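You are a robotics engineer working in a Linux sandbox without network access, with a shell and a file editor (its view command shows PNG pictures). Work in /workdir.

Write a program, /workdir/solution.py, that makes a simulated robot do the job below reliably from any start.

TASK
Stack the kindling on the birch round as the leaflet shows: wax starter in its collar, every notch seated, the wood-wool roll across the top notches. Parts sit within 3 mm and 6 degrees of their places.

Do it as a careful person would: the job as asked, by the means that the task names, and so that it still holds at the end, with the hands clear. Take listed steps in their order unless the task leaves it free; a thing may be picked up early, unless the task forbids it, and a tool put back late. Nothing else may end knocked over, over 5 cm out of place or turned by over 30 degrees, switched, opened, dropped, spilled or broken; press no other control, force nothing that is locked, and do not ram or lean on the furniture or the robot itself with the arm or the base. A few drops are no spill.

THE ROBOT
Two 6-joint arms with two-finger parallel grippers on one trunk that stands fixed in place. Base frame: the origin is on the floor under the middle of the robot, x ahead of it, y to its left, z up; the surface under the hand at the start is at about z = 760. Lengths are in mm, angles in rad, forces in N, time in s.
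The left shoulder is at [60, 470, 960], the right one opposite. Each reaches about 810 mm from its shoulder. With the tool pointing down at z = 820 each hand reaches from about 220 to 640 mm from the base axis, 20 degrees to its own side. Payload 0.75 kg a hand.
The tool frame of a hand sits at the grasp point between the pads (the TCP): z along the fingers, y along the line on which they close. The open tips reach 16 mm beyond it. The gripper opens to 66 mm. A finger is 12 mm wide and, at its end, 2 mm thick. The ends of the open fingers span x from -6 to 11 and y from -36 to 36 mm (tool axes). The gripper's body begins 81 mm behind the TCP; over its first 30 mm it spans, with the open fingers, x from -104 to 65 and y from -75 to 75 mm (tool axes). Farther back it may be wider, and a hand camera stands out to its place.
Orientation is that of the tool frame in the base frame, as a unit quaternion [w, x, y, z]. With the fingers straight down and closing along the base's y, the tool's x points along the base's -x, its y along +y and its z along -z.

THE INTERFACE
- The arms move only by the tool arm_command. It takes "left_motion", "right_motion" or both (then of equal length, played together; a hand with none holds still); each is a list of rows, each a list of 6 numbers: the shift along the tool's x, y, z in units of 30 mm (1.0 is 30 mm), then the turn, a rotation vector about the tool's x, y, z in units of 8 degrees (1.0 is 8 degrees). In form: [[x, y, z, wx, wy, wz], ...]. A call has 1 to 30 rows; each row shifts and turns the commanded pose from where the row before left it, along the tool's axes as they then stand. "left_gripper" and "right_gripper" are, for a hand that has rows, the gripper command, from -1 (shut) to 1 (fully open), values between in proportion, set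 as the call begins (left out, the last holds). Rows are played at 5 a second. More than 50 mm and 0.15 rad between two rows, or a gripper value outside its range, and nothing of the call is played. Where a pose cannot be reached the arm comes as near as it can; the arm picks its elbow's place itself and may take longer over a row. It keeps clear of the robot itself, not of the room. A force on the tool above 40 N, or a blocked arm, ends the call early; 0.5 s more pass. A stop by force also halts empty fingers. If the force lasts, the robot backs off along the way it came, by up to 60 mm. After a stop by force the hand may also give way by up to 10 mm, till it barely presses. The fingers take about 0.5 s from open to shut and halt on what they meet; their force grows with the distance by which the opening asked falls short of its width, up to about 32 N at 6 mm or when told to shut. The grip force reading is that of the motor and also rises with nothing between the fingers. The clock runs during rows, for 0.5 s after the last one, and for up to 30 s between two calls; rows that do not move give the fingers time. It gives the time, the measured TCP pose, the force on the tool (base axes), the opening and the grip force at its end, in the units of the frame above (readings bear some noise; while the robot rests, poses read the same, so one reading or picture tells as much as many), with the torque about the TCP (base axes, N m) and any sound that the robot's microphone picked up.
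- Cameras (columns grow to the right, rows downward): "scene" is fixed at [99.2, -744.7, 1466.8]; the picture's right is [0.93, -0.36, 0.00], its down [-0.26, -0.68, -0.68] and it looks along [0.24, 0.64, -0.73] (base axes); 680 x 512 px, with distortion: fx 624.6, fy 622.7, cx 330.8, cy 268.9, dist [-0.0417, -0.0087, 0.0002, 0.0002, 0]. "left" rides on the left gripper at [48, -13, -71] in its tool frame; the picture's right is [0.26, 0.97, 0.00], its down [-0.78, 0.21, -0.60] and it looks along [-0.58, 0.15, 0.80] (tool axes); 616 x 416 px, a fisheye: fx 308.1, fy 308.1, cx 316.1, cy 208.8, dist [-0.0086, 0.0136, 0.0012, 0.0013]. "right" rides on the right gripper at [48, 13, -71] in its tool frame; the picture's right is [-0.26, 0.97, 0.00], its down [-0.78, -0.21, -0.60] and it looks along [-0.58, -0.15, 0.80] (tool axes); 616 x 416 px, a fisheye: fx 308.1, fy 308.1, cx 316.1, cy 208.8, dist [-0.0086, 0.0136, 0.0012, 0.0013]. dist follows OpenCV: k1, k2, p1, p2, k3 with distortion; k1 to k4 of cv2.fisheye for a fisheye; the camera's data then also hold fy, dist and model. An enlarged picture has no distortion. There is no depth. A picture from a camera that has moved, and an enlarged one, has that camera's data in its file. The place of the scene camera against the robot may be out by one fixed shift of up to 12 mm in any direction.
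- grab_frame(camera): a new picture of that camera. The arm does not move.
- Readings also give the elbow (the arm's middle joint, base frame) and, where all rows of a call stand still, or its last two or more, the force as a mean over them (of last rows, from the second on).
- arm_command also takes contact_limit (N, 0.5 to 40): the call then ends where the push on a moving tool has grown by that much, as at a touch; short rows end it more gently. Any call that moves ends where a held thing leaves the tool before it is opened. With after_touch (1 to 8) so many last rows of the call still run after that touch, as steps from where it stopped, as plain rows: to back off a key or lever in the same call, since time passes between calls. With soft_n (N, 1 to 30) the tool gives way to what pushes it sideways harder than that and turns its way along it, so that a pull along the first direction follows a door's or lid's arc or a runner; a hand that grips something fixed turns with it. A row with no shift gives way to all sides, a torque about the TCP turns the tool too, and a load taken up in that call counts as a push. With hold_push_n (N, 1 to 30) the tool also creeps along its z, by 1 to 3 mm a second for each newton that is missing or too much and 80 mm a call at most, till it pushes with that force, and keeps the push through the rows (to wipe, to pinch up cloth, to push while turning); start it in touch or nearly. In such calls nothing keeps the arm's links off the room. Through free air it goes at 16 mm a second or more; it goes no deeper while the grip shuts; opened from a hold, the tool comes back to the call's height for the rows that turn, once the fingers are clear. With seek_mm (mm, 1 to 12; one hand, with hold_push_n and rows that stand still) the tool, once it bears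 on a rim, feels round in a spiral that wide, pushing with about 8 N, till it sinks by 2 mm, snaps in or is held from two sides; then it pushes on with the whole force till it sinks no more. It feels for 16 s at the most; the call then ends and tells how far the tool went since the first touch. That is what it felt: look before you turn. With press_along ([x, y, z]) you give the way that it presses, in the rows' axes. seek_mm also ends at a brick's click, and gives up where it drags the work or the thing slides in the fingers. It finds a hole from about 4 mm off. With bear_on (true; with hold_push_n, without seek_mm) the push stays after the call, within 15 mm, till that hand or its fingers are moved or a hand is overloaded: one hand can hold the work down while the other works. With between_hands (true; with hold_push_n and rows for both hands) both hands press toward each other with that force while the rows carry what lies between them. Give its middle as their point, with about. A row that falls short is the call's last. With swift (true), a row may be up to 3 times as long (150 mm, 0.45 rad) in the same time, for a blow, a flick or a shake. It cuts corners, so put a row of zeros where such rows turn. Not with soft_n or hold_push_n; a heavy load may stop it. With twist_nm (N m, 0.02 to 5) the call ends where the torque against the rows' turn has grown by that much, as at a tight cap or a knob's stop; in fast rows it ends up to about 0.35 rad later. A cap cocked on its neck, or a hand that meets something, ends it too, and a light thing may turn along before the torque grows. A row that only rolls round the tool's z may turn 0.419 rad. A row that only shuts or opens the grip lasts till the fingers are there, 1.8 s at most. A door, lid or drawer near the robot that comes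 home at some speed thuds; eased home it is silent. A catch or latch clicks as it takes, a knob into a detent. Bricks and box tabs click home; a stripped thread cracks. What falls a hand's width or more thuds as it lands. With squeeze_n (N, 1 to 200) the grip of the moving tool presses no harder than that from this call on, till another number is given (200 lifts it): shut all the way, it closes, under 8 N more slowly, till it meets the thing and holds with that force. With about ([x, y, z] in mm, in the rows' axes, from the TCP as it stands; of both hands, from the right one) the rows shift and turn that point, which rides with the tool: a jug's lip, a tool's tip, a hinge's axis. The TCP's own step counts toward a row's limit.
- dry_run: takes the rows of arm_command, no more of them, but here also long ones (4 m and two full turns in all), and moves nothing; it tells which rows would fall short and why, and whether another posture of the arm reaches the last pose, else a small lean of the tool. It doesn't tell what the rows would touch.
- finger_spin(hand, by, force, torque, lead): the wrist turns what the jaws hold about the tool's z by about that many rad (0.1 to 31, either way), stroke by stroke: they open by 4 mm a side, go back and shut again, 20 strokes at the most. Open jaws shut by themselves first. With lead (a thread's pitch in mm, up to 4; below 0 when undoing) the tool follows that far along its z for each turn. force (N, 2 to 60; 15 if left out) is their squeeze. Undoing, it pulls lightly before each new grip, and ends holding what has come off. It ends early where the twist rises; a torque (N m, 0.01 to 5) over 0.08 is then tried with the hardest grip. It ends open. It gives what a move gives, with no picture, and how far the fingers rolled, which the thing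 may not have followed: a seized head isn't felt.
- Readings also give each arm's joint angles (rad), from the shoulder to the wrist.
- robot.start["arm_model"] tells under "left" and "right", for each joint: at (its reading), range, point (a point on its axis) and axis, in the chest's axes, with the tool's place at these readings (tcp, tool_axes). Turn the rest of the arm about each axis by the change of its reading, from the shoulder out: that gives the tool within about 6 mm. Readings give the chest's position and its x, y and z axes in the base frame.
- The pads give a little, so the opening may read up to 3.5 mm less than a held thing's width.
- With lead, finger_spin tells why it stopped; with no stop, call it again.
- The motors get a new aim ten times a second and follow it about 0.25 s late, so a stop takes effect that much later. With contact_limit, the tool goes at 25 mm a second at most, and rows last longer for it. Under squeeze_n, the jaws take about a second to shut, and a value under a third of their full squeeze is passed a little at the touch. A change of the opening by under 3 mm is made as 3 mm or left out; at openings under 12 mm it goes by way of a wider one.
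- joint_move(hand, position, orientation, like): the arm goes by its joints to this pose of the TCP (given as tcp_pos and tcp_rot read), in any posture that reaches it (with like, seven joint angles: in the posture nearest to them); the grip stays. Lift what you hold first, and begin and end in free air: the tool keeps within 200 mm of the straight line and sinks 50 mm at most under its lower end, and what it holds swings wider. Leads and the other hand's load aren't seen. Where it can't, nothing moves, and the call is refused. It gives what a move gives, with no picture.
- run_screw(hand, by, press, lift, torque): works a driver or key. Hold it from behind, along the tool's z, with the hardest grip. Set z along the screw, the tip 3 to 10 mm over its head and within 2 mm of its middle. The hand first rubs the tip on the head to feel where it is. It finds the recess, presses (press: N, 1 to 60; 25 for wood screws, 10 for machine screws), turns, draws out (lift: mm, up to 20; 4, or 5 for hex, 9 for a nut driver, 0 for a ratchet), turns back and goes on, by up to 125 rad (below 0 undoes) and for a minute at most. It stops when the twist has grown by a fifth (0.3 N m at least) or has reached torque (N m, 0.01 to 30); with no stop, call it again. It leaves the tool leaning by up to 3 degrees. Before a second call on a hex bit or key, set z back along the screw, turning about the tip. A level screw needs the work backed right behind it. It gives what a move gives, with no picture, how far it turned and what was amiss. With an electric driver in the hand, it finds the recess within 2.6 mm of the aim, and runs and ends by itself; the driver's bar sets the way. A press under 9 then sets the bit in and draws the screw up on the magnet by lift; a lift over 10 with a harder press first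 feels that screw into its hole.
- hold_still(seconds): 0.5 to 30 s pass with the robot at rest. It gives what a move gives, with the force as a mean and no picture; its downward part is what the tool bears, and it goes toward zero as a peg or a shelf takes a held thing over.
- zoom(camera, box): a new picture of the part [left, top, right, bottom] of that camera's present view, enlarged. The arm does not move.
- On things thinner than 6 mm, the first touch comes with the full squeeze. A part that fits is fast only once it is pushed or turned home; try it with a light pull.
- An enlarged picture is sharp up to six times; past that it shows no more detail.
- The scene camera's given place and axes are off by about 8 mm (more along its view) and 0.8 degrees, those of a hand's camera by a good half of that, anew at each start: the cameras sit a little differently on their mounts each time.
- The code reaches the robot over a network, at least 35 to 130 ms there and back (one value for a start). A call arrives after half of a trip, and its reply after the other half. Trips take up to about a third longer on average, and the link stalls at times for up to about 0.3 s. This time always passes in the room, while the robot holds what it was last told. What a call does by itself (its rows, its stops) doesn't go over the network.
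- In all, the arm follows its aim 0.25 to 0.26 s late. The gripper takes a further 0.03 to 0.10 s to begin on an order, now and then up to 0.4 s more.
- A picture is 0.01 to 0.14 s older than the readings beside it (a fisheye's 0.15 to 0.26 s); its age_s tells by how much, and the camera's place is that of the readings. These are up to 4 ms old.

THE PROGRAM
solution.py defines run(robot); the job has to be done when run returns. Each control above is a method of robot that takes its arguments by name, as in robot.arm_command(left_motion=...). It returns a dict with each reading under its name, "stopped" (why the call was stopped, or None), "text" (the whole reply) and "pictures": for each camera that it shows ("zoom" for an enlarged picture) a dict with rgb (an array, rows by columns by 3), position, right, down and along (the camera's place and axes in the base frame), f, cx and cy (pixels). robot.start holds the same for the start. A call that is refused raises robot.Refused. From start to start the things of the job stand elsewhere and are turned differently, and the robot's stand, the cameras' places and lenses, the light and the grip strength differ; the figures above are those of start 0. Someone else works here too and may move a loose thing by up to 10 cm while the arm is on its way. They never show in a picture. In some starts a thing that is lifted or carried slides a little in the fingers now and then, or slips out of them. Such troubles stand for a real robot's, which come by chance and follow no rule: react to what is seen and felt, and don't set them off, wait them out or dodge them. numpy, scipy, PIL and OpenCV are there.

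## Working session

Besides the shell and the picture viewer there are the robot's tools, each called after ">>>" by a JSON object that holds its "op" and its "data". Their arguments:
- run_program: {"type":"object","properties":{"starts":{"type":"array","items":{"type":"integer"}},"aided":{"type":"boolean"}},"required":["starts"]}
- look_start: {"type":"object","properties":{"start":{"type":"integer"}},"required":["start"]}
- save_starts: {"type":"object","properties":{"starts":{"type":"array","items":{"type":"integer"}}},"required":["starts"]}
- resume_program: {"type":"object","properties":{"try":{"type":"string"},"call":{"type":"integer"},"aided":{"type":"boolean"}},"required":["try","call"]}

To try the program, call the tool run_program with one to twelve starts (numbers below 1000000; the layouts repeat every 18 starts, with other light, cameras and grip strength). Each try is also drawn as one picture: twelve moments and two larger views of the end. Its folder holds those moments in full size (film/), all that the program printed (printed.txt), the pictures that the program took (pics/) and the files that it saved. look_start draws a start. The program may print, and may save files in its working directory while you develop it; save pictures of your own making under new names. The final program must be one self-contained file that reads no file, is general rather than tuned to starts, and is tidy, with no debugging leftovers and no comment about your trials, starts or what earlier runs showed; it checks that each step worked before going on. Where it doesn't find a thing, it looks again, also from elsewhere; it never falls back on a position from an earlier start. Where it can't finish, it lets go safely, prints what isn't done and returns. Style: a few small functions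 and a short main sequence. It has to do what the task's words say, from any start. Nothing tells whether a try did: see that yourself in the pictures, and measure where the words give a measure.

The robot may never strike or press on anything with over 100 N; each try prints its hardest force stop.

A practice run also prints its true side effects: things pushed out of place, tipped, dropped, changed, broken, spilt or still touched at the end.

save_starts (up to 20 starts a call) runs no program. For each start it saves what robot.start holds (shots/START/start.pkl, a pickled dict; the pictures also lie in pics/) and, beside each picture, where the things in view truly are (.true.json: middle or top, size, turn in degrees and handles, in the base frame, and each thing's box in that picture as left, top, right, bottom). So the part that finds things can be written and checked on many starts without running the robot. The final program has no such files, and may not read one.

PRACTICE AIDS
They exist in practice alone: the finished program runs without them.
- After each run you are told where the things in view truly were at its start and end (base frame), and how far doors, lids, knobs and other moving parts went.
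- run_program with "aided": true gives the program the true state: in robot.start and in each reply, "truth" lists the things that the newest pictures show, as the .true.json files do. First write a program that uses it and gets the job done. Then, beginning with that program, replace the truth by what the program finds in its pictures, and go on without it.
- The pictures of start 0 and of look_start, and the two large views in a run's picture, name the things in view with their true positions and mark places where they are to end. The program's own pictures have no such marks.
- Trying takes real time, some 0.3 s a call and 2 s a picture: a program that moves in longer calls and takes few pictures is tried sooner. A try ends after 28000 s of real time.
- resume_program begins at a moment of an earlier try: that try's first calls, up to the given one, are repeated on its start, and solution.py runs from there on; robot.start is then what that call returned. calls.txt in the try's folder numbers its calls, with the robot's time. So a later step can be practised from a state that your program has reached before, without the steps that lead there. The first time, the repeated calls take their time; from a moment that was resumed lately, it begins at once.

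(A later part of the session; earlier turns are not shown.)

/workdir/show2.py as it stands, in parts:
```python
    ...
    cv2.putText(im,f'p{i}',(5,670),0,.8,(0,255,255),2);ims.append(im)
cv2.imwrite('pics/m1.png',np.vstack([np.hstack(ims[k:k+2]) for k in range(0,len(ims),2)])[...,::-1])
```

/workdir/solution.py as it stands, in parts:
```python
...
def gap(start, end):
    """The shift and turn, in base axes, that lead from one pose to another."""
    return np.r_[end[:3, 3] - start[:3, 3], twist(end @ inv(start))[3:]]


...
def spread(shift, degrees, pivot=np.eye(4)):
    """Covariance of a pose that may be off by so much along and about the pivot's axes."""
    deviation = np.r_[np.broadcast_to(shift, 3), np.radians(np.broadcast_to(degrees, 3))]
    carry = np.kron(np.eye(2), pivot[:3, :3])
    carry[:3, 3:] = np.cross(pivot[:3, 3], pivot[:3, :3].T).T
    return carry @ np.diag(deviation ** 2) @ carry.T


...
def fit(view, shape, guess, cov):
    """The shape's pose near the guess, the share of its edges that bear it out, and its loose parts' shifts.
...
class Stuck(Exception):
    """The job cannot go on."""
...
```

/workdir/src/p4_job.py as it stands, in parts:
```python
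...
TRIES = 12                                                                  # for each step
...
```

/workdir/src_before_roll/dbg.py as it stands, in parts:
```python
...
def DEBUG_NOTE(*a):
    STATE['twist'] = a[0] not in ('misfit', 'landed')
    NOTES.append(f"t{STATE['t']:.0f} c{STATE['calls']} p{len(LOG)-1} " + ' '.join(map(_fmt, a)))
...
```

```bash
cd /workdir && sed -n 500,962p solution.py
```

```text
    def jacobian(self):
        link, columns = frame(self.chest), []
        for angle, at, point, axis in zip(self.joints, *(np.array(self.model[key]) for key in ('at', 'point', 'axis'))):
            if axis.any():
                way = link[:3, :3] @ axis
                columns.append(np.r_[np.cross(way, self.reading[:3, 3] - put(link, point)), way])
                link = link @ frame(point, axis * (angle - at)) @ frame(-point)
        return np.array(columns).T

    def heading(self, pose):
        return np.arctan2(pose[1, 3] - self.shoulder[1], pose[0, 3] - self.shoulder[0])

    def overreach(self, pose):
        """How far the pose lies beyond the arm's reach, on the level."""
        x, y, z = put(pose, np.array([0, 0, -WRIST])) - self.shoulder
        return np.hypot(x, y) - np.sqrt(STRETCH ** 2 - z ** 2)

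    def within_reach(self, pose):
        return moved(pose, -max(self.overreach(pose), 0) * unit((pose[:3, 3] - self.shoulder) * (1, 1, 0)))

    def command(self, aims, **options):
        orders = [moved(aim, *np.split(-self.lag, 2)) for aim in aims]
        rows = rows_along([self.order, *orders])
        for first in range(0, len(rows), 30):
            reply = self.robot.arm_command(**{self.side + '_motion': rows[first:first + 30]}, **options)
            self.note(reply)
            if reply['stopped']:
                self.order, self.lag = self.reading, np.zeros(6)
                raise Mishap(f"the {self.side} arm {reply['stopped']}")
        self.order = orders[-1]

    def grip(self, width, squeeze=200):
        self.command([self.aim] * 2, squeeze_n=squeeze, **{self.side + '_gripper': min(width / 33 - 1, 1.0)})

    def lower(self, drop):
        self.command([moved(self.aim, (0, 0, -drop * share)) for share in (0.5, 0.8, 1)])

    def lift(self, rise):
        """Straight up after a descent: unless the joints' slack is taken up first, the hand swings inward."""
        taut = moved(self.aim, *np.split(self.jacobian() @ SLACK, 2))
        self.command([moved(taut, (0, 0, rise * share)) for share in (0, 0.15, 0.5, 1)])

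    def steer(self, goal):
        """A short move in free air."""
        aim, run_up = moved(goal, turn=-self.level), self.jacobian() @ RUN_UP
        trust = 0.6 if norm(gap(self.aim, aim)[:3]) < 5 else 1
        self.command([moved(aim, *np.split(share * run_up, 2)) for share in (1, 1, 0.55, 0.25, 0.08, 0)])
        self.lag = self.lag + trust * gap(aim, self.reading)

    def travel(self, goal, height):
        """Up, across at no less than the given height, and down to the goal."""
        goal = self.within_reach(moved(goal, turn=-self.level))
        start, end = (self.within_reach(moved(p, (0, 0, max(height - p[2, 3], 0)))) for p in (self.aim, goal))
        self.command([start, start, end, goal, goal])

    def look(self, box):
        picture = self.robot.zoom(camera=self.side, box=box)['pictures']['zoom']
        axes = Rotation.from_matrix(np.array([picture[key] for key in ('right', 'down', 'along')]).T)
        told = inv(self.reading) @ frame(picture['position'], axes.as_rotvec())
        if self.mount is None and not self.load:
            self.mount = self.find_mount(View(picture, told))
        mount = told if self.mount is None else self.mount
        view = View(picture, self.pose @ mount, finger_solids(self.width).at(self.pose))
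        if self.load:
            self.held = self.find_load(view)
            view.hidden += self.load.shape.at(self.pose @ self.held)
        return view

    def find_load(self, view):
        """Where the part now sits in the fingers."""
        for slide, pivot in ((2.5, 2), (9, 9)):
            cov = spread((slide, 0.8, 0.7 * slide), (1.5, pivot, 1), inv(self.held))
            pose, share, _ = fit(view, self.load.shape, self.pose @ self.held, cov)
            if share > 0.65:
                return inv(self.pose) @ pose
        raise Mishap(f'the {self.load.name} is not to be seen in the fingers')

    def find_mount(self, view):
        """Where the camera truly sits on the hand, from the fingers in its picture."""
        hand, share, _ = fit(view, finger_edges(self.width), np.eye(4), spread(4, 0.5, frame(view.camera[:3, 3])))
        return inv(hand) @ view.camera if share > 0.6 else None

    def level_by(self, pose):
        """Learn the hand's lean from a thing that lies level, and give that thing's righted pose."""
        turn = np.cross((pose @ unroll(pose))[:3, 2], (0, 0, 1))
        if norm(turn) > np.radians(3 * self.tilt_doubt):
            return pose
        self.level, self.tilt_doubt = self.level + turn, 1.2
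        pivot = self.reading[:3, 3]
        return frame(pivot, turn) @ frame(-pivot) @ pose


# ---------------------------------------------------------------- finding things

FRONT, BACK = ([(x, y) for y in (480, 280, 80)] for x in (330, 430))      # where a hand looks from
TRIES = 12                                                                  # for each step
CLEARANCE = 16                                                              # how much wider than a part it opens


def faced(arm, kind, pose):
    """Of the poses that look alike, the one whose x points away from the arm's shoulder."""
    off = arm.heading(pose) - yaw_of(pose)
    return pose @ flat(yaw=off if kind is WAX else np.pi * np.round(off / np.pi))


def hold(kind, pose, lean=0.0):
    """The pose, in the part's own frame, of a hand that takes it from above."""
    return unroll(pose) @ frame((0, 0, kind.pinch), (0, -lean, 0)) @ DOWN @ frame(-PAD)


def best_hold(arm, kind, pose):
    """The most upright hold with which the arm reaches the part, or None."""
    pose = faced(arm, kind, pose)
    holds = (hold(kind, pose, lean) for lean in ((0, 0.18, 0.36) if kind in (WAX, ROLL) else (0,)))
    return next((hand for hand in holds if arm.overreach(moved(pose @ hand, (0, 0, 50))) < 0), None)


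def vantage(kind, pose, hand):
    """A pose of the hand from which its camera sees the whole thing."""
    return moved(pose @ frame((-5 - kind.size[0] / 4, 0, 0)) @ hand, (0, 0, 130 if kind is ROUND else 75))


def colour_share(view, kind, pose):
    """How much of the thing's top shows in its own colour."""
    points = colour_points(kind)[0]
    seen = put(inv(view.camera) @ pose @ unroll(pose), np.c_[points, np.full(len(points), 0.4 * kind.size[2])])
    pixels = view.project(seen)
    shows = (pixels > 0).all(1) & (pixels < view.size).all(1) & ~blocked(seen, view.hidden.at(inv(view.camera)).solids)
    return np.mean(shows * likeness(view.sample(pixels[:, None])[:, 0], kind))


def recognise(arm, view, kind, shape, guesses):
    """The pose of a thing of this kind in the picture, or None. It may lie askew, or a stick rolled over."""
    best, found = 0.8, None
    rolls = np.pi / 2 * np.arange(4 if kind in STICKS else 1)
    for askew, (_, guess), roll in itertools.product((0, 1), guesses, rolls):
        guess = guess @ frame(turn=(roll, 0, 0))
        sight = np.r_[(0.04 + 0.06 * askew) * (inv(guess) @ view.camera)[:3, 3], 0, 0, 0]
        cov = spread((5, 2.5, 2), (arm.tilt_doubt + 7 * askew, arm.tilt_doubt + 5 * askew, 2.5 + askew), unroll(guess))
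        pose, share, _ = fit(view, shape, guess, cov + np.outer(sight, sight))
        colour = colour_share(view, kind, pose)
        rating = share + 0.3 * min(colour, 0.5) - 0.05 * (askew + (roll > 0))
        if colour > 0.1 and rating > best:
            best, found = rating, pose
        if best > 0.98:
            break
    return found


def track(arm, view, shape, pose, shift, degrees):
    """Fit a thing anew, after a move that is uncertain by so much."""
    found = fit(view, shape, pose, spread(shift, degrees, inv(pose) @ arm.pose) + spread(0.5, 0.2))
    return found


def misfit(kind, pose, goal):
    """How far the part's two ends lie from where the goal would have them."""
    ends = np.outer((-1, 1), (0.35 * kind.size[0], 0, 0))
    return put(pose, ends) - put(goal, ends)


# ---------------------------------------------------------------- sticks that have fallen awkwardly

def roll_over(arm, pose, way):
    """Roll a stick by a quarter turn, to the left (1) or right (-1), with the shut fingertips on its top."""
    top = pose @ unroll(pose) @ frame((14.5, 1.5 * way, 10.5))          # clear of every notch
    tips = top @ DOWN @ frame(-TIP)
    arm.grip(0)
    arm.steer(moved(tips, (0, 0, 12)))
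    arm.lower(gap(tips, arm.pose)[2] + 5.3)
    arm.command([moved(arm.aim, way * offset * top[:3, 1]) for offset in range(4, 37, 4)])
    arm.lift(35)


def crowded_side(view, pose):
    """On which side of a stick, left (1) or right (-1), a neighbour covers more of the dark tray."""
    strips = np.array([[(x, y, 9) for x in range(-50, 0, 5)] for y in (22, -22)])
    left, right = view.sample(view.project(put(inv(view.camera) @ pose, strips)))[..., 0].mean(1)
    return 1 if left > right else -1


# ---------------------------------------------------------------- the job

class Job:
    def __init__(self, robot):
        self.arms = [Arm(robot, 'left'), Arm(robot, 'right')]
        self.builder, self.base = self.arms[0], None        # the round's pose as the builder sees it
        self.sure = False                                   # whether the round is known to be there
        self.shifts = np.zeros((0, 2))                      # how far each placed part lies beside its seat
        self.drift = np.zeros(2)                            # how parts tend to land beside their aim
        self.hints = []                                     # (score, kind, pose), as seen from afar

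    @property
    def stack(self):
        placed = enumerate(zip(self.shifts, STEPS), 1)
        return sum((kind.shape.at(moved(seat, (*shift, 0)), k) for k, (shift, (kind, seat)) in placed), ROUND.shape)

    @property
    def working_height(self):
        return ROUND_TOP + STEPS[:len(self.shifts) + 1][-1][1][2, 3]

    def other(self, arm):
        return self.arms[arm is self.arms[0]]

    def park(self, arm):
        home = flat((300, 0.9 * arm.shoulder[1], 990)) @ DOWN
        if norm(gap(arm.pose, home)[:3]) > 60:
            arm.travel(home, 960)

    def send(self, arm, goal):
        """Move one arm about, over the deck and the stack, with the other out of its way."""
        self.park(self.other(arm))
        arm.travel(goal, max(DECK[2, 3], self.working_height) + 72)

    def spare(self, kind, pose):
        """Whether a part that is still to be placed can lie there, short of the tall things at the back."""
        if kind is ROUND or self.base is None:
            return True
        if pose[0, 3] > self.base[0, 3] + 110 or pose[2, 3] < TRAY_FLOOR - 10:
            return False
        place = (inv(self.base) @ pose)[:3, 3]
        if place[2] < 0:
            return norm(place[:2]) > 100
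        return all(norm(place[:2] - seat[:2, 3]) > 15 for other, seat in STEPS[:len(self.shifts)] if other is kind)

    def guesses(self, view, kind, height):
        """What looks like the thing in this view. A round under a stack is told by its topmost stick."""
        if kind is ROUND and len(self.shifts) > 1:
            top, seat = STEPS[len(self.shifts) - 1]
            return [(score, pose @ flat(yaw=yaw) @ inv(seat))
                    for score, pose in candidates(view, top, height + seat[2, 3]) for yaw in (0, np.pi)]
        return [(score, pose) for score, pose in candidates(view, kind, height) if self.spare(kind, pose)]

    def survey(self, kinds, stations):
        self.hints = [hint for hint in self.hints if hint[1] not in kinds]
        for arm in self.arms:
            for x, y in stations:
                self.send(arm, flat((x, np.sign(arm.shoulder[1]) * y, 1000)) @ DOWN)
                view = arm.look(NARROW)
                for kind in kinds:
                    height = ROUND_TOP if kind is ROUND else TRAY_FLOOR + kind.size[2] / 2
                    self.hints += [(score, kind, pose) for score, pose in self.guesses(view, kind, height)]
        self.hints.sort(key=lambda hint: -hint[0])

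    def expect(self, kind, pose):
        self.hints.insert(0, (np.inf, kind, pose))

    def forget(self, kind, pose):
        self.hints = [hint for hint in self.hints if hint[1] is not kind or norm(gap(hint[2], pose)[:2]) > 45]

    def arm_for(self, kind, pose):
        """The builder if it reaches the thing, else the other arm, and its hold."""
        nearer = min(self.arms, key=lambda arm: norm(pose[:3, 3] - arm.shoulder))
        for arm in (nearer,) if kind is ROUND else (self.builder, nearer):
            hand = best_hold(arm, kind, pose)
            if hand is not None:
                return arm, hand
        return nearer, hold(kind, faced(nearer, kind, pose))

    def inspect(self, kind, pose):
        """Look closely for a thing about here; gives the arm that looked, its hold and the thing's pose."""
        for _ in range(3):
            arm, hand = self.arm_for(kind, pose)
            self.send(arm, vantage(kind, faced(arm, kind, pose), hand))
            if arm.width < 60 and not arm.load:
                arm.grip(66)
            view = arm.look(NARROW)
            guesses = self.guesses(view, kind, pose[2, 3]) + [(0, pose)]
            found = recognise(arm, view, kind, self.stack if kind is ROUND else kind.shape, guesses)
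            if found is None or not self.spare(kind, found):
                return None
            found = arm.level_by(found)
            near, pose = norm(gap(pose, found)[:2]) < 30, found
            if near and self.arm_for(kind, pose)[0] is arm:
                break
        return arm, self.arm_for(kind, pose)[1], pose if kind is ROUND else faced(arm, kind, pose)

    def find(self, kind):
        """Look wherever something like the thing has shown, then look about afresh."""
        for stations in (None, FRONT, BACK, FRONT):
            if stations:
                self.survey([kind], stations)
            for _ in range(3):
                hint = next((pose for _, what, pose in self.hints if what is kind and self.spare(kind, pose)), None)
                if hint is not None:
                    self.forget(kind, hint)
                    if found := self.inspect(kind, hint):
                        self.forget(kind, found[2])
                        return found
        raise Stuck(f'no {kind.name} is to be found')

    def find_round(self):
        self.builder, _, pose = self.find(ROUND)
        turn = (0 if self.base is None else yaw_of(self.base)) - yaw_of(pose)
        self.base, self.sure = pose @ flat(yaw=np.pi * np.round(turn / np.pi)), True

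    def straddle(self, arm, kind, hand, pose):
        """Bring the open fingers down on both sides of an upright part; gives the part's pose."""
        arm.grip(kind.size[1] + CLEARANCE)
        arm.steer(moved(pose @ hand, (0, 0, 32)))
        view = arm.look(WIDE)
        pose, share, _ = track(arm, view, kind.shape, pose, 2.5, 1)
        if share < GOOD:
            raise Mishap(f'the {kind.name} is no longer where it was')
        pose = arm.level_by(pose)
        if pose[2, 2] < 0.7:
            roll_over(arm, pose, 1 if unroll(pose)[2, 1] < 0 else -1)
            raise Mishap(f'the {kind.name} does not lie upright')
        arm.steer(moved(pose @ hand, (0, 0, 25)))
        with suppress(Mishap):
            arm.lower(gap(pose @ hand, arm.pose)[2])
        if gap(pose @ hand, arm.pose)[2] > 8:
            arm.lift(30)
            if kind in STICKS and pose[2, 3] < ROUND_TOP:
                roll_over(arm, pose, crowded_side(view, pose))      # pushes the neighbour aside
            raise Mishap(f'the fingers do not get down beside the {kind.name}')
        return pose

    def pick(self, kind):
        arm, hand, pose = self.find(kind)
        self.expect(kind, pose)
        pose = self.straddle(arm, kind, hand, pose)
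        arm.grip(0, kind.squeeze)
        self.forget(kind, pose)
        arm.load, arm.origin = kind, pose
        arm.held = moved(inv(hand), gap(inv(hand), inv(arm.pose) @ pose)[:3] * (1, 0, 1))
        if not arm.holding:
            self.let_go(arm)
            raise Mishap(f'the fingers have not closed on the {kind.name}')
        arm.lift(35)
        if not arm.holding:
            raise Mishap(f'the {kind.name} has slipped from the fingers')

    def fetch(self, kind):
        """Get the part into the builder's fingers, by way of the deck where only the other arm reaches it."""
        helper = self.other(self.builder)
        for _ in range(3):
            if helper.load:
                self.set_down(helper, faced(helper, kind, DECK @ frame((0, 0, kind.size[2] / 2))))
            if not self.builder.load:
                self.pick(kind)
            if self.builder.load:
                return
        raise Mishap(f'the {kind.name} does not come within reach')

    def let_go(self, arm):
        kind, arm.load = arm.load, None
        self.expect(kind, arm.pose @ arm.held)
        arm.grip(max(arm.width, kind.size[1]) + CLEARANCE)
        arm.lift(35)

    def set_down(self, arm, spot):
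        self.send(arm, moved(spot @ inv(arm.held), (0, 0, 45)))
        with suppress(Mishap):
            arm.look(WIDE)
        arm.steer(moved(spot @ inv(arm.held), (0, 0, 12)))
        arm.lower(gap(spot, arm.pose @ arm.held)[2] + 2)
        self.let_go(arm)

    def sight(self, view, shift, degrees):
        """Measure the stack in a picture of the builder's; gives the round's pose as seen there."""
        base, share, shifts = track(self.builder, view, self.stack, self.base, shift, degrees)
        if share < GOOD:
            self.sure, self.builder.tilt_doubt = False, 3.0
            self.expect(ROUND, self.base)
            raise Mishap('the round is no longer where it was')
        self.base, self.shifts = self.builder.level_by(base), self.shifts + shifts
        return base

    def seat(self, kind, seat):
        """Line the held part up over its seat, press it in and let go."""
        arm = self.builder
        seat = inv(self.base) @ faced(arm, kind, self.base @ seat)

        def off(goal):
            return misfit(kind, inv(self.base) @ arm.pose @ arm.held, goal)

        def hand(goal, height):
            return self.base @ moved(goal, (0, 0, height)) @ inv(arm.held)

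        self.send(arm, hand(seat, 55))
        self.sight(arm.look(WIDE), 3.5, 1.5)
        arm.steer(hand(seat, 22))
        for attempt in range(5):
            sway = self.shifts[-2:].sum(0) / 2
            goal = seat if kind is ROLL else moved(seat, (*(sway - sway.clip(-1, 1) - self.drift), 0))
            arm.steer(hand(goal, 11))
            self.sight(arm.look(WIDE), 1.2, 0.5)
            for _ in range(6):
                if abs(off(goal)[:, :2]).max() < 0.7:
                    break
                arm.steer(hand(goal, 11))
            arm.lower(off(goal)[:, 2].max() + (1 if kind is ROLL else 2.5))
            self.sight(arm.look(WIDE), 0.8, 0.4)
            if kind is not WAX:
                self.drift = (0.7 * self.drift + 0.3 * off(goal).mean(0)[:2]).clip(-1, 1)
            if off(seat)[:, 2].max() < 2 and norm(off(seat).mean(0)[:2]) < kind.margin + 0.2 * attempt:
                return self.let_go(arm)
            arm.lift(14)
        raise Mishap(f'the {kind.name} does not go into its seat')

    def check(self, kind, seat, margin):
        """See that the part has stayed in its seat, and count it to the stack."""
        view = self.builder.look(WIDE)
        fingers = view.hidden
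        view.hidden = fingers + kind.shape.at(self.base @ seat)
        base = self.sight(view, 1.5, 0.6)
        view.hidden = fingers + self.stack.at(base)
        free, share, _ = fit(view, kind.shape, base @ seat, spread(1.5, 1.5))
        seated, _, _ = fit(view, kind.shape, base @ seat, spread((1.5, 1.5, 0.03), (0.03, 0.03, 1.5)))
        off, height = gap(seat, inv(base) @ seated), misfit(kind, inv(base) @ free, seat)[:, 2].max()
        if share < GOOD or norm(off[:2]) > margin or abs(off[5]) > 0.08 or height > 2.2:
            raise Mishap(f'the {kind.name} has not stayed in its seat')
        self.shifts = np.r_[self.shifts, [off[:2]]]
        self.forget(kind, self.base @ seat)

    def recover(self):
        """After a mishap: note where a lost part fell, and put back one that is held but would not do."""
        for arm in self.arms:
            if arm.load and not arm.holding:
                kind, fell, arm.load = arm.load, arm.pose @ arm.held, None
                height = TRAY_FLOOR + kind.size[2] / 2
                if norm(gap(self.base, fell)[:2]) < 100:
                    height = self.working_height + 4
                elif fell[0, 3] < DECK_EDGE:
                    height = DECK[2, 3] + kind.size[2] / 2
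                self.expect(kind, flat((*fell[:2, 3], height), yaw_of(fell)))
            elif arm.load and self.sure:
                self.set_down(arm, arm.origin)

    def add(self, kind, seat):
        """One step of the leaflet, taken up again after a mishap from where things then are."""
        for attempt in range(TRIES):
            try:
                self.recover()
                if not self.sure:
                    self.find_round()
                self.fetch(kind)
                self.seat(kind, seat)
                return self.check(kind, seat, min(kind.margin + 0.7 + 0.3 * attempt, 3))
            except Mishap as mishap:
                trouble = mishap
        raise Stuck(trouble)


def run(robot):
    job = Job(robot)
    try:
        for arm in job.arms:
            job.park(arm)
        job.survey([ROUND, WAX, OAK, BIRCH, CHERRY, PINE, ROLL], FRONT)
        for kind, seat in STEPS:
            job.add(kind, seat)
    except (Mishap, Stuck, robot.Refused) as trouble:
        left = ', '.join(kind.name for kind, _ in STEPS[len(job.shifts):])
        print(f'Not finished, as {trouble}. Still to place: {left}.')
    for arm in job.arms:
        with suppress(Mishap, robot.Refused):
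            if arm.holding:
                job.set_down(arm, arm.origin)
        with suppress(Mishap, robot.Refused):
            job.park(arm)
```

```bash
cd /workdir && head -30 runs/027_start102/calls.txt | cut -c1-220; for r in 026_start100 027_start101 027_start102 027_start103 027_start104 027_start105; do echo $r; cat runs/$r/printed.txt | head; wc -l runs/$r/calls.txt; ls runs/$r/pics | wc -l; done
```

```text
1 2.2 s arm_command
2 6.2 s arm_command
3 8.2 s arm_command
4 8.3 s zoom
5 13.2 s arm_command
6 13.3 s zoom
7 17.6 s arm_command
8 17.7 s zoom
9 23.0 s arm_command
10 25.0 s arm_command
11 25.1 s zoom
12 29.7 s arm_command
13 29.8 s zoom
14 34.3 s arm_command
15 34.4 s zoom
16 39.4 s arm_command
17 42.8 s arm_command
18 42.9 s zoom
19 48.1 s arm_command
20 48.2 s zoom
21 49.5 s arm_command
22 51.3 s arm_command
23 51.4 s zoom
24 53.4 s arm_command
25 54.6 s arm_command
26 56.6 s arm_command
27 58.0 s arm_command
28 61.0 s arm_command
29 61.1 s zoom
30 63.3 s arm_command
026_start100
299 runs/026_start100/calls.txt
164
027_start101
309 runs/027_start101/calls.txt
164
027_start102
347 runs/027_start102/calls.txt
188
027_start103
334 runs/027_start103/calls.txt
184
027_start104
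307 runs/027_start104/calls.txt
172
027_start105
309 runs/027_start105/calls.txt
164
```

```bash
cd /workdir && cat build.sh; grep -n "found = fit" -A4 src/p4_job.py; cat src/dbg.py | head -60
```

```text
#!/bin/bash
cd /workdir/src
if [ "$1" = final ]; then cat p1_shapes.py p1b_kit.py p2_vision.py p2b_spot.py p3_arm.py p4_job.py | grep -v 'DEBUG_' > ../solution.py
else cat p1_shapes.py p1b_kit.py p2_vision.py p2b_spot.py p3_arm.py p4_job.py dbg.py $1 > ../solution.py; fi
cd .. && python -c "import solution" && wc -l solution.py
63:    found = fit(view, shape, pose, spread(shift, degrees, inv(pose) @ arm.pose) + spread(0.5, 0.2))
64-    DEBUG_NOTE('track', found[1], gap(pose, found[0]))
65-    return found
66-
67-


import pickle, time, traceback
np.set_printoptions(precision=2, suppress=True, linewidth=200)
LOG = []; NOTES = []; STATE = dict(t=0, calls=0, truth=None, t0=time.time(), Fmax=0)
def _fmt(a):
    if isinstance(a, np.ndarray) and a.shape == (4, 4):
        return f'[{a[0,3]:.0f} {a[1,3]:.0f} {a[2,3]:.0f} yaw {np.degrees(yaw_of(a)):.0f} tilt {np.degrees(np.arccos(min(1,a[2,2]))):.1f}]'
    if isinstance(a, np.ndarray) and a.shape == (6,) and STATE.get('twist', 1):
        return '[' + ' '.join('%.1f' % x for x in np.r_[a[:3], np.degrees(a[3:])]) + ']'
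    if isinstance(a, np.ndarray): return '[' + ' '.join('%.1f' % x for x in a.ravel()) + ']'
    return "%.2f" % a if isinstance(a, (float, np.floating)) else str(a)
def DEBUG_NOTE(*a):
    STATE['twist'] = a[0] not in ('misfit', 'landed')
    NOTES.append(f"t{STATE['t']:.0f} c{STATE['calls']} p{len(LOG)-1} " + ' '.join(map(_fmt, a)))
def DEBUG_FIT(view, pose, points, hit, shares):
    if LOG and view.camera[2, 3] > 500: LOG[-1]['fits'].append(dict(px=view.project(put(pose, points)).astype('f4'), hit=hit, pose=view.camera @ pose))
def DEBUG_MOVE(arm, r, options):
    STATE['t'] = r['time']; STATE['F'] = r[arm.side + '_wrist_force']
    if r['stopped'] or 'short' in r['text'].replace('shorts', ''): DEBUG_NOTE('MOVE', r['stopped'], [l[:200] for l in r['text'].split('\n') if 'short' in l], arm.reading)
    if 'sound' in r['text'] or 'thud' in r['text']: DEBUG_NOTE('SOUND', [l for l in r['text'].split('\n') if 'sound' in l or 'thud' in l])
def DEBUG_LOOK(arm, p):
    LOG.append(dict(side=arm.side, pic={**p, 'rgb': cv2.imencode('.png', p['rgb'])[1]}, read=arm.reading, level=arm.level, mount=arm.mount,
                    width=arm.width, fits=[], truth=STATE['truth'], t=STATE['t'], call=STATE['calls'], F=STATE.get('F')))
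class Spy:
    def __init__(self, robot): self.robot, self.start, self.Refused = robot, robot.start, robot.Refused
    def __getattr__(self, name):
        def call(**k):
            r = getattr(self.robot, name)(**k); STATE['calls'] += 1
            if r.get('truth'): STATE['truth'] = r['truth']
            return r
        return call
_run = run
def run(robot):
    try: _run(Spy(robot))
    except Exception: print(traceback.format_exc()[-900:])
    finally:
        open('notes.txt', 'w').write('\n'.join(NOTES) + '\n'); pickle.dump(LOG, open('log.pkl', 'wb'))
        print('real %.0f s' % (time.time() - STATE['t0']), 'steps', sum(' STEP' in n for n in NOTES), 'mishaps', sum('MISHAP' in n for n in NOTES))
```

View /workdir/runs/027_start102/film.png

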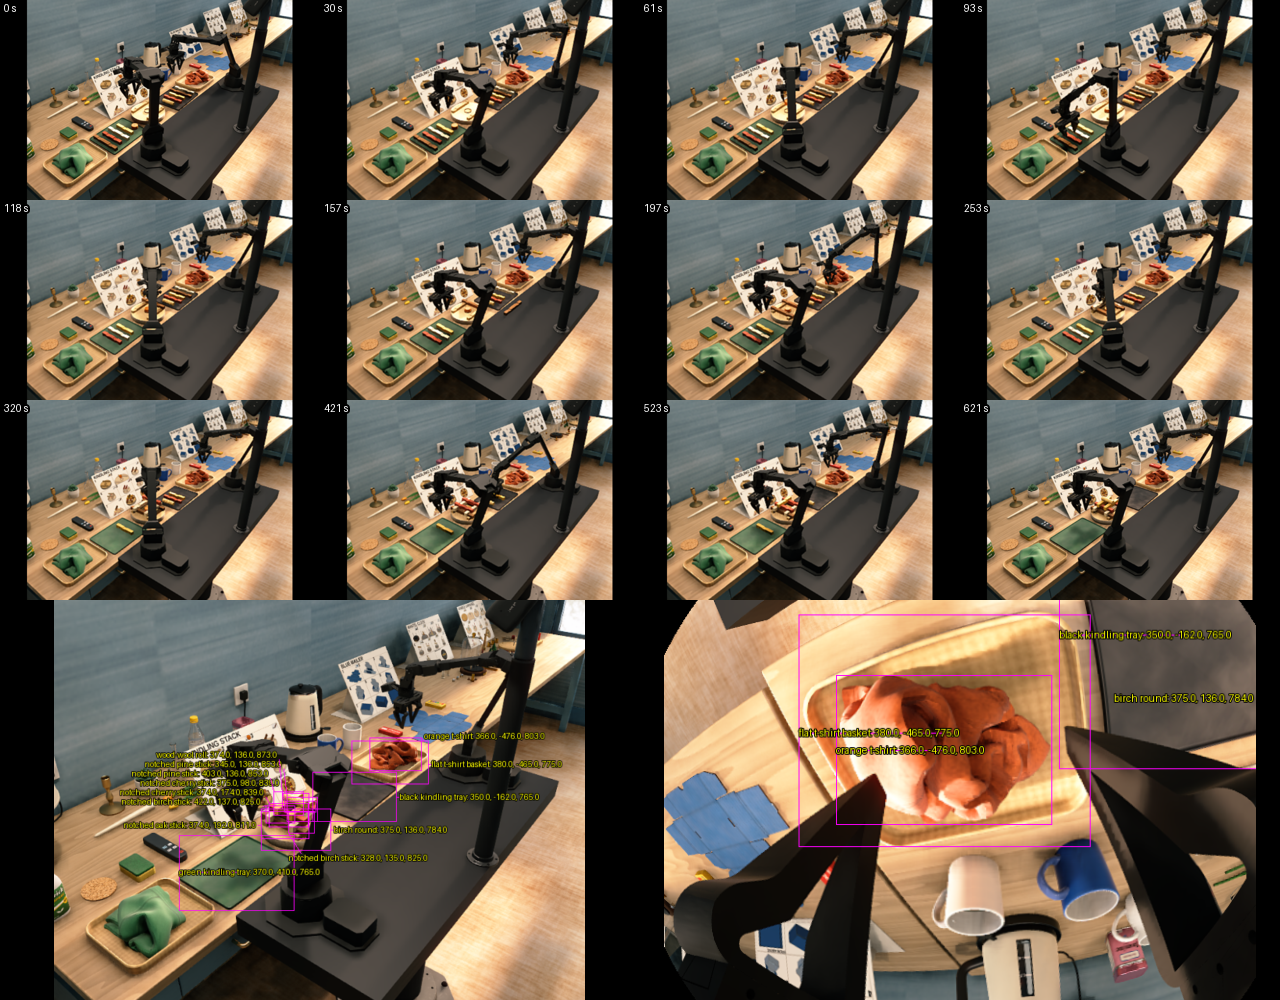

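```bash
cd /workdir && ls runs/027_start102/pics | head -8; for r in 027_start101 027_start102 027_start103; do echo $r; awk '{printf "%s", ($4=="zoom"?"Z":".")} END {print ""}' runs/$r/calls.txt; done; cat runs/027_start102/pics/$(ls runs/027_start102/pics | grep json | head -1); grep -n DEBUG_ src/p*.py | cut -c1-170
```

```text
000_left.json
000_left.png
000_right.json
000_right.png
000_scene.json
000_scene.png
005_zoom.json
005_zoom.png
027_start101
...Z.Z.Z..Z.Z.Z.Z.Z..Z.....Z..Z.....Z..Z..Z..Z.....Z..Z..Z..Z..Z..Z.....Z.......Z..Z.....Z..Z.Z..Z..Z..Z.....Z..Z.....Z..Z...Z..Z.....Z.......Z..Z.....Z..Z...Z..Z...Z..Z.....Z.......Z..Z.....Z..Z.Z..Z..Z..Z.....Z..Z......Z..Z...Z..Z.....Z.......Z..Z.....Z..Z.....Z..Z..Z..Z.....Z..Z.Z..Z..Z..Z.....Z..Z..Z..Z.
027_start102
...Z.Z.Z..Z.Z.Z..Z.Z..Z.....Z..Z..Z..Z......Z..Z..Z..Z.....Z..Z...Z..Z..Z..Z.....Z.......Z..Z.....Z..Z.Z..Z...Z..Z.....Z.......Z..Z.....Z..Z.....Z..Z..Z..Z.....Z..Z....Z..Z..Z..Z.....Z..Z..Z..Z...Z..Z.....Z.......Z..Z.....Z..Z...Z..Z...Z..Z.....Z.......Z..Z.....Z..Z.Z..Z..Z.Z...Z..Z.Z.Z..Z.Z.Z..Z..Z.....Z..Z......Z..Z..Z...Z..Z.....Z..Z....Z..Z.
027_start103
...Z.Z.Z..Z.Z.Z..Z.Z..Z.....Z..Z.Z..Z..Z..Z.....Z.......Z..Z.....Z..Z..Z..Z..Z..Z.....Z..Z..Z..Z..Z..Z.....Z..Z..Z..Z...Z.Z...Z..Z.....Z..Z...Z..Z..Z.Z..Z......Z..Z.....Z.......Z..Z.....Z..Z...Z..Z..Z..Z.....Z..Z...Z..Z..Z..Z.....Z..Z..Z..Z...Z..Z.....Z.......Z..Z.....Z..Z..Z..Z..Z..Z.....Z..Z....Z..Z..Z..Z.....Z..Z.......Z..Z.Z..Z.
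{"position": [290.1, 305.0, 1086.3], "right": [-0.2528, 0.9675, 0.0116], "down": [0.7846, 0.1979, 0.5875], "along": [0.5661, 0.1575, -0.8091], "f": 308.1, "cx": 316.1, "cy": 208.8, "fy": 308.1, "dist": [-0.0086, 0.0136, 0.0012, 0.0013], "model": "fisheye", "age_s": 0.198}src/p2_vision.py:161:    DEBUG_FIT(view, pose, points, hit, shares)
src/p3_arm.py:94:            DEBUG_MOVE(self, reply, options)
src/p3_arm.py:130:        DEBUG_LOOK(self, picture)
src/p3_arm.py:143:            DEBUG_NOTE('held', share, gap(self.held, inv(self.pose) @ pose))
src/p3_arm.py:151:        DEBUG_NOTE('mount', share)
src/p4_job.py:52:        DEBUG_NOTE('recognise', kind.name, askew, share, colour, pose)
src/p4_job.py:64:    DEBUG_NOTE('track', found[1], gap(pose, found[0]))
src/p4_job.py:224:        DEBUG_NOTE('grasp error', gap(pose @ hand, arm.pose))
src/p4_job.py:240:        DEBUG_NOTE('width', arm.width)
src/p4_job.py:290:            DEBUG_NOTE('misfit', misfit(kind, inv(self.base) @ arm.pose @ arm.held, goal).ravel())
src/p4_job.py:312:            DEBUG_NOTE('landed', attempt, misfit(kind, inv(self.base) @ arm.pose @ arm.held, seat).ravel(), self.drift, self.shifts)
src/p4_job.py:328:        DEBUG_NOTE('check', kind.name, share, off, height)
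src/p4_job.py:359:                DEBUG_NOTE('MISHAP', mishap)
src/p4_job.py:371:            DEBUG_NOTE('STEP', kind.name)
src/p4_job.py:373:        DEBUG_NOTE('FINAL', job.shifts)
src/probe1.py:5:def DEBUG_FIT(*a):pass
src/probe1.py:6:def DEBUG_MOVE(arm,r): MOVES.append(dict(side=arm.side,read=arm.reading,F=r[arm.side+'_wrist_force'],t=r['time']))
src/probe1.py:7:def DEBUG_LOOK(arm,p): LOG.append(dict(side=arm.side,pic={**p,'rgb':cv2.imencode('.png',p['rgb'])[1]},read=arm.reading,mount=arm.mount,width=arm.width))
src/probe2.py:5:def DEBUG_FIT(*a):pass
src/probe2.py:6:def DEBUG_MOVE(arm,r): MOVES.append(dict(side=arm.side,read=arm.reading,F=r[arm.side+'_wrist_force'],t=r['time'],q=arm.joints,tag=TAG[0]))
src/probe2.py:7:def DEBUG_LOOK(arm,p): pass
src/probe3.py:5:def DEBUG_FIT(*a):pass
src/probe3.py:6:def DEBUG_MOVE(arm,r): MOVES.append(dict(side=arm.side,read=arm.reading,F=r[arm.side+'_wrist_force'],t=r['time'],q=arm.joints,tag=TAG[0]))
src/probe3.py:7:def DEBUG_LOOK(arm,p): pass
```

```bash
cd /workdir && cat > sheet.py <<'E'
# contact sheet of a run's zoom pictures: sheet.py RUN first last [out]
import sys,glob,cv2,numpy as np,os
run,a,b=sys.argv[1],int(sys.argv[2]),int(sys.argv[3]);out=sys.argv[4] if len(sys.argv)>4 else 'pics/m1.png'
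F=[f for f in sorted(glob.glob(f'runs/{run}/pics/*_zoom.png')) if a<=int(os.path.basename(f).split('_')[0])<=b]
n=len(F);cols=int(np.ceil(np.sqrt(n*1.3)));w=min(1500//cols,420);h=int(w*0.85);rows=-(-n//cols)
S=np.zeros((rows*h,cols*w,3),np.uint8)
for i,f in enumerate(F):
    im=cv2.resize(cv2.imread(f),(w,h),interpolation=cv2.INTER_AREA);cv2.putText(im,os.path.basename(f).split('_')[0],(3,16),0,0.55,(0,255,255),2)
    S[i//cols*h:(i//cols+1)*h,i%cols*w:(i%cols+1)*w]=im
cv2.imwrite(out,S);print(n,S.shape)
E
python sheet.py 027_start102 205 350 pics/m1.png; python sheet.py 027_start103 95 260 pics/m2.png
```

```text
36 (1086, 1498, 3)
39 (790, 1496, 3)
```

View /workdir/pics/m1.png

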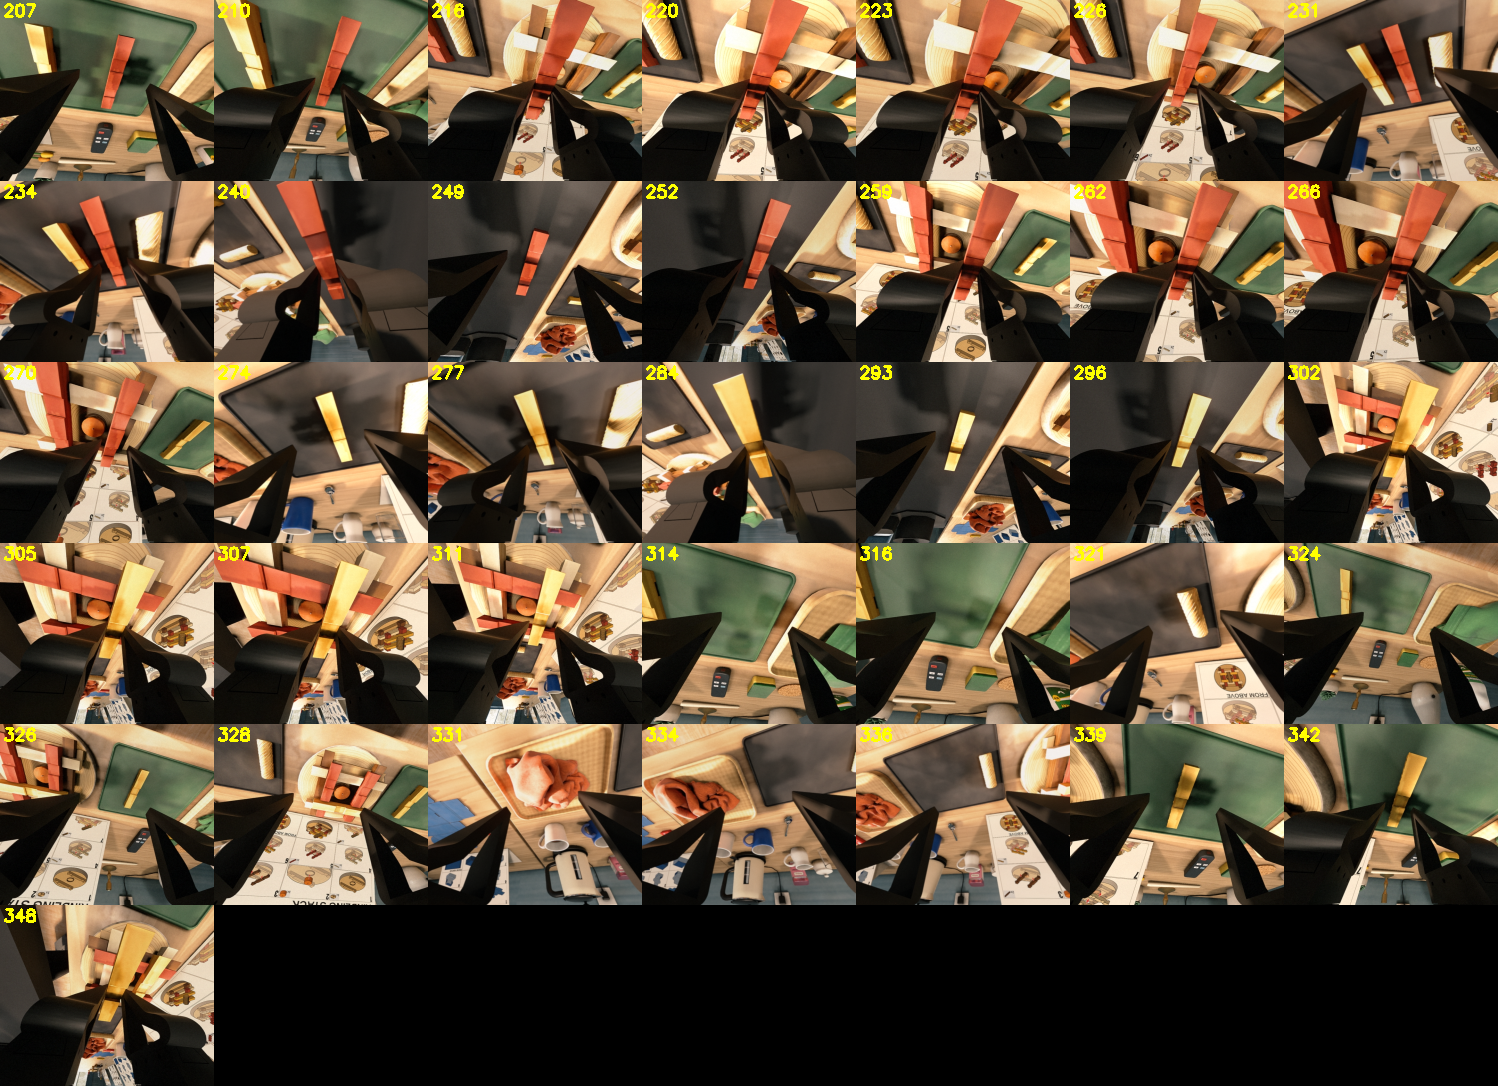

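View /workdir/pics/m2.png

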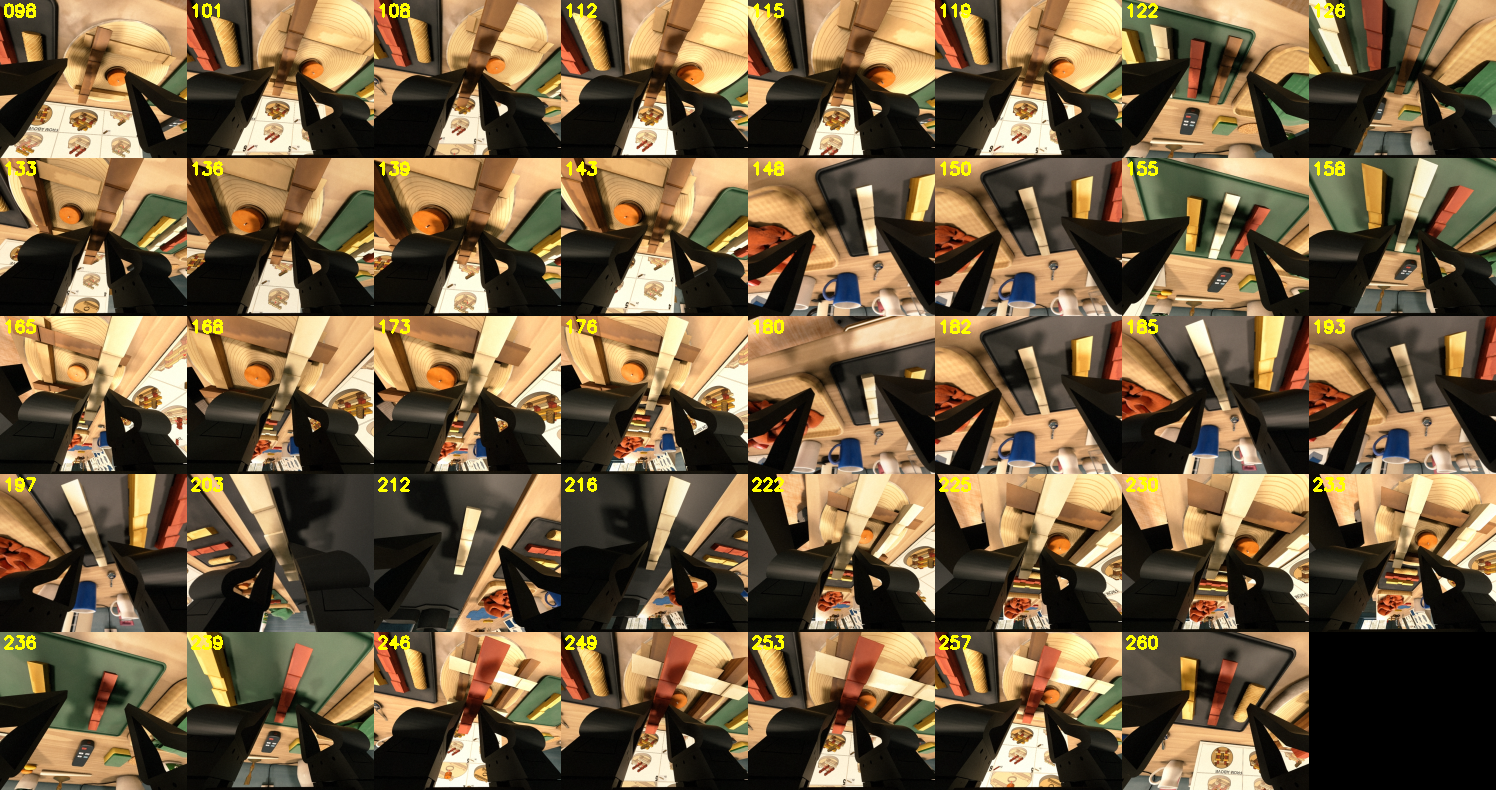

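```bash
cd /workdir && python sheet.py 027_start103 55 120 pics/m1.png; sed -n 68,100p runs/027_start103/calls.txt | tr '\n' ';'; sed -n 340,385p src/p4_job.py
```

```text
13 (765, 1500, 3)
68 122.0 s arm_command;69 122.1 s zoom;70 124.3 s arm_command;71 125.5 s arm_command;72 125.6 s zoom;73 127.3 s arm_command;74 128.6 s arm_command;75 128.7 s zoom;76 131.3 s arm_command;77 132.5 s arm_command;78 132.5 s zoom;79 134.1 s arm_command;80 136.1 s arm_command;81 136.2 s zoom;82 138.2 s arm_command;83 139.4 s arm_command;84 140.6 s arm_command;85 141.9 s arm_command;86 143.5 s arm_command;87 143.6 s zoom;88 145.8 s arm_command;89 147.5 s arm_command;90 147.6 s zoom;91 149.8 s arm_command;92 150.9 s arm_command;93 151.0 s zoom;94 152.7 s arm_command;95 154.0 s arm_command;96 154.1 s zoom;97 159.2 s arm_command;98 160.4 s arm_command;99 160.4 s zoom;100 162.1 s arm_command;                if norm(gap(self.base, fell)[:2]) < 100:
                    height = self.working_height + 4
                elif fell[0, 3] < DECK_EDGE:
                    height = DECK[2, 3] + kind.size[2] / 2
                self.expect(kind, flat((*fell[:2, 3], height), yaw_of(fell)))
            elif arm.load and self.sure:
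                self.set_down(arm, arm.origin)

    def add(self, kind, seat):
        """One step of the leaflet, taken up again after a mishap from where things then are."""
        for attempt in range(TRIES):
            try:
                self.recover()
                if not self.sure:
                    self.find_round()
                self.fetch(kind)
                self.seat(kind, seat)
                return self.check(kind, seat, min(kind.margin + 0.7 + 0.3 * attempt, 3))
            except Mishap as mishap:
                DEBUG_NOTE('MISHAP', mishap)
                trouble = mishap
        raise Stuck(trouble)


def run(robot):
    job = Job(robot)
    try:
        for arm in job.arms:
            job.park(arm)
        job.survey([ROUND, WAX, OAK, BIRCH, CHERRY, PINE, ROLL], FRONT)
        for kind, seat in STEPS:
            DEBUG_NOTE('STEP', kind.name)
            job.add(kind, seat)
        DEBUG_NOTE('FINAL', job.shifts)
    except (Mishap, Stuck, robot.Refused) as trouble:
        left = ', '.join(kind.name for kind, _ in STEPS[len(job.shifts):])
        print(f'Not finished, as {trouble}. Still to place: {left}.')
    for arm in job.arms:
        with suppress(Mishap, robot.Refused):
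            if arm.holding:
                job.set_down(arm, arm.origin)
        with suppress(Mishap, robot.Refused):
            job.park(arm)
```

View /workdir/pics/m1.png

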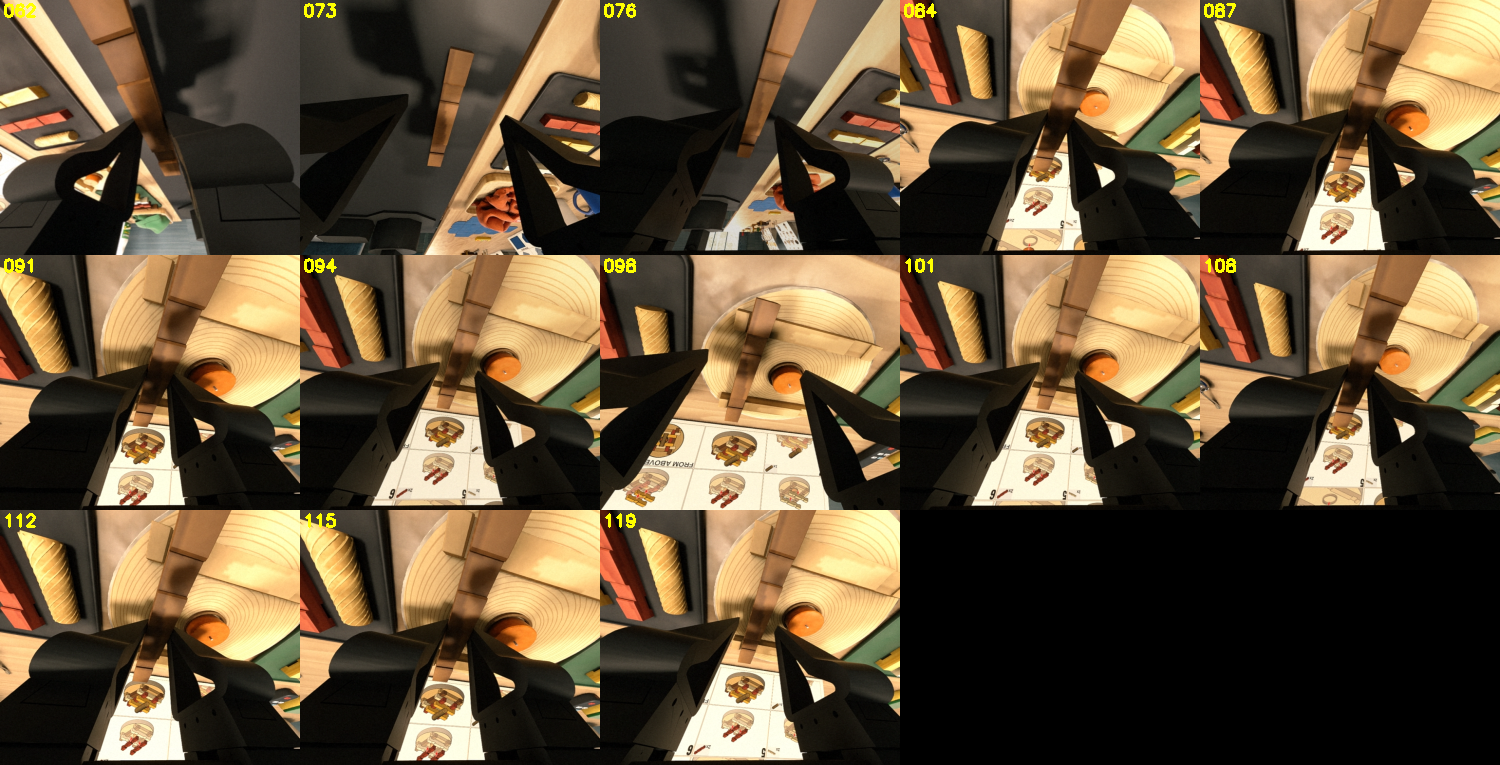

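```bash
cd /workdir && python - <<'E'
p='src/p4_job.py';s=open(p).read()
a='''    found = fit(view, shape, pose, spread(shift, degrees, inv(pose) @ arm.pose) + spread(0.5, 0.2))
    DEBUG_NOTE('track', found[1], gap(pose, found[0]))
    return found
'''
b='''    return fit(view, shape, pose, spread(shift, degrees, inv(pose) @ arm.pose) + spread(0.5, 0.2))
'''
assert s.count(a)==1;s=s.replace(a,b)
a='''                trouble = mishap
        raise Stuck(trouble)
'''
b='''                print(f'Trying again, as {mishap}.')
        raise Stuck(f'the {kind.name} is not in its seat after {TRIES} tries')
'''
assert s.count(a)==1;s=s.replace(a,b)
open(p,'w').write(s)
E
./build.sh final && diff final_v1.py solution.py; cp solution.py final_v2.py; grep -n -i "debug\|truth\|open(" solution.py
```

```text
961 solution.py
652,653c652
<     found = fit(view, shape, pose, spread(shift, degrees, inv(pose) @ arm.pose) + spread(0.5, 0.2))
<     return found
---
>     return fit(view, shape, pose, spread(shift, degrees, inv(pose) @ arm.pose) + spread(0.5, 0.2))
942,943c941,942
<                 trouble = mishap
<         raise Stuck(trouble)
---
>                 print(f'Trying again, as {mishap}.')
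>         raise Stuck(f'the {kind.name} is not in its seat after {TRIES} tries')
```

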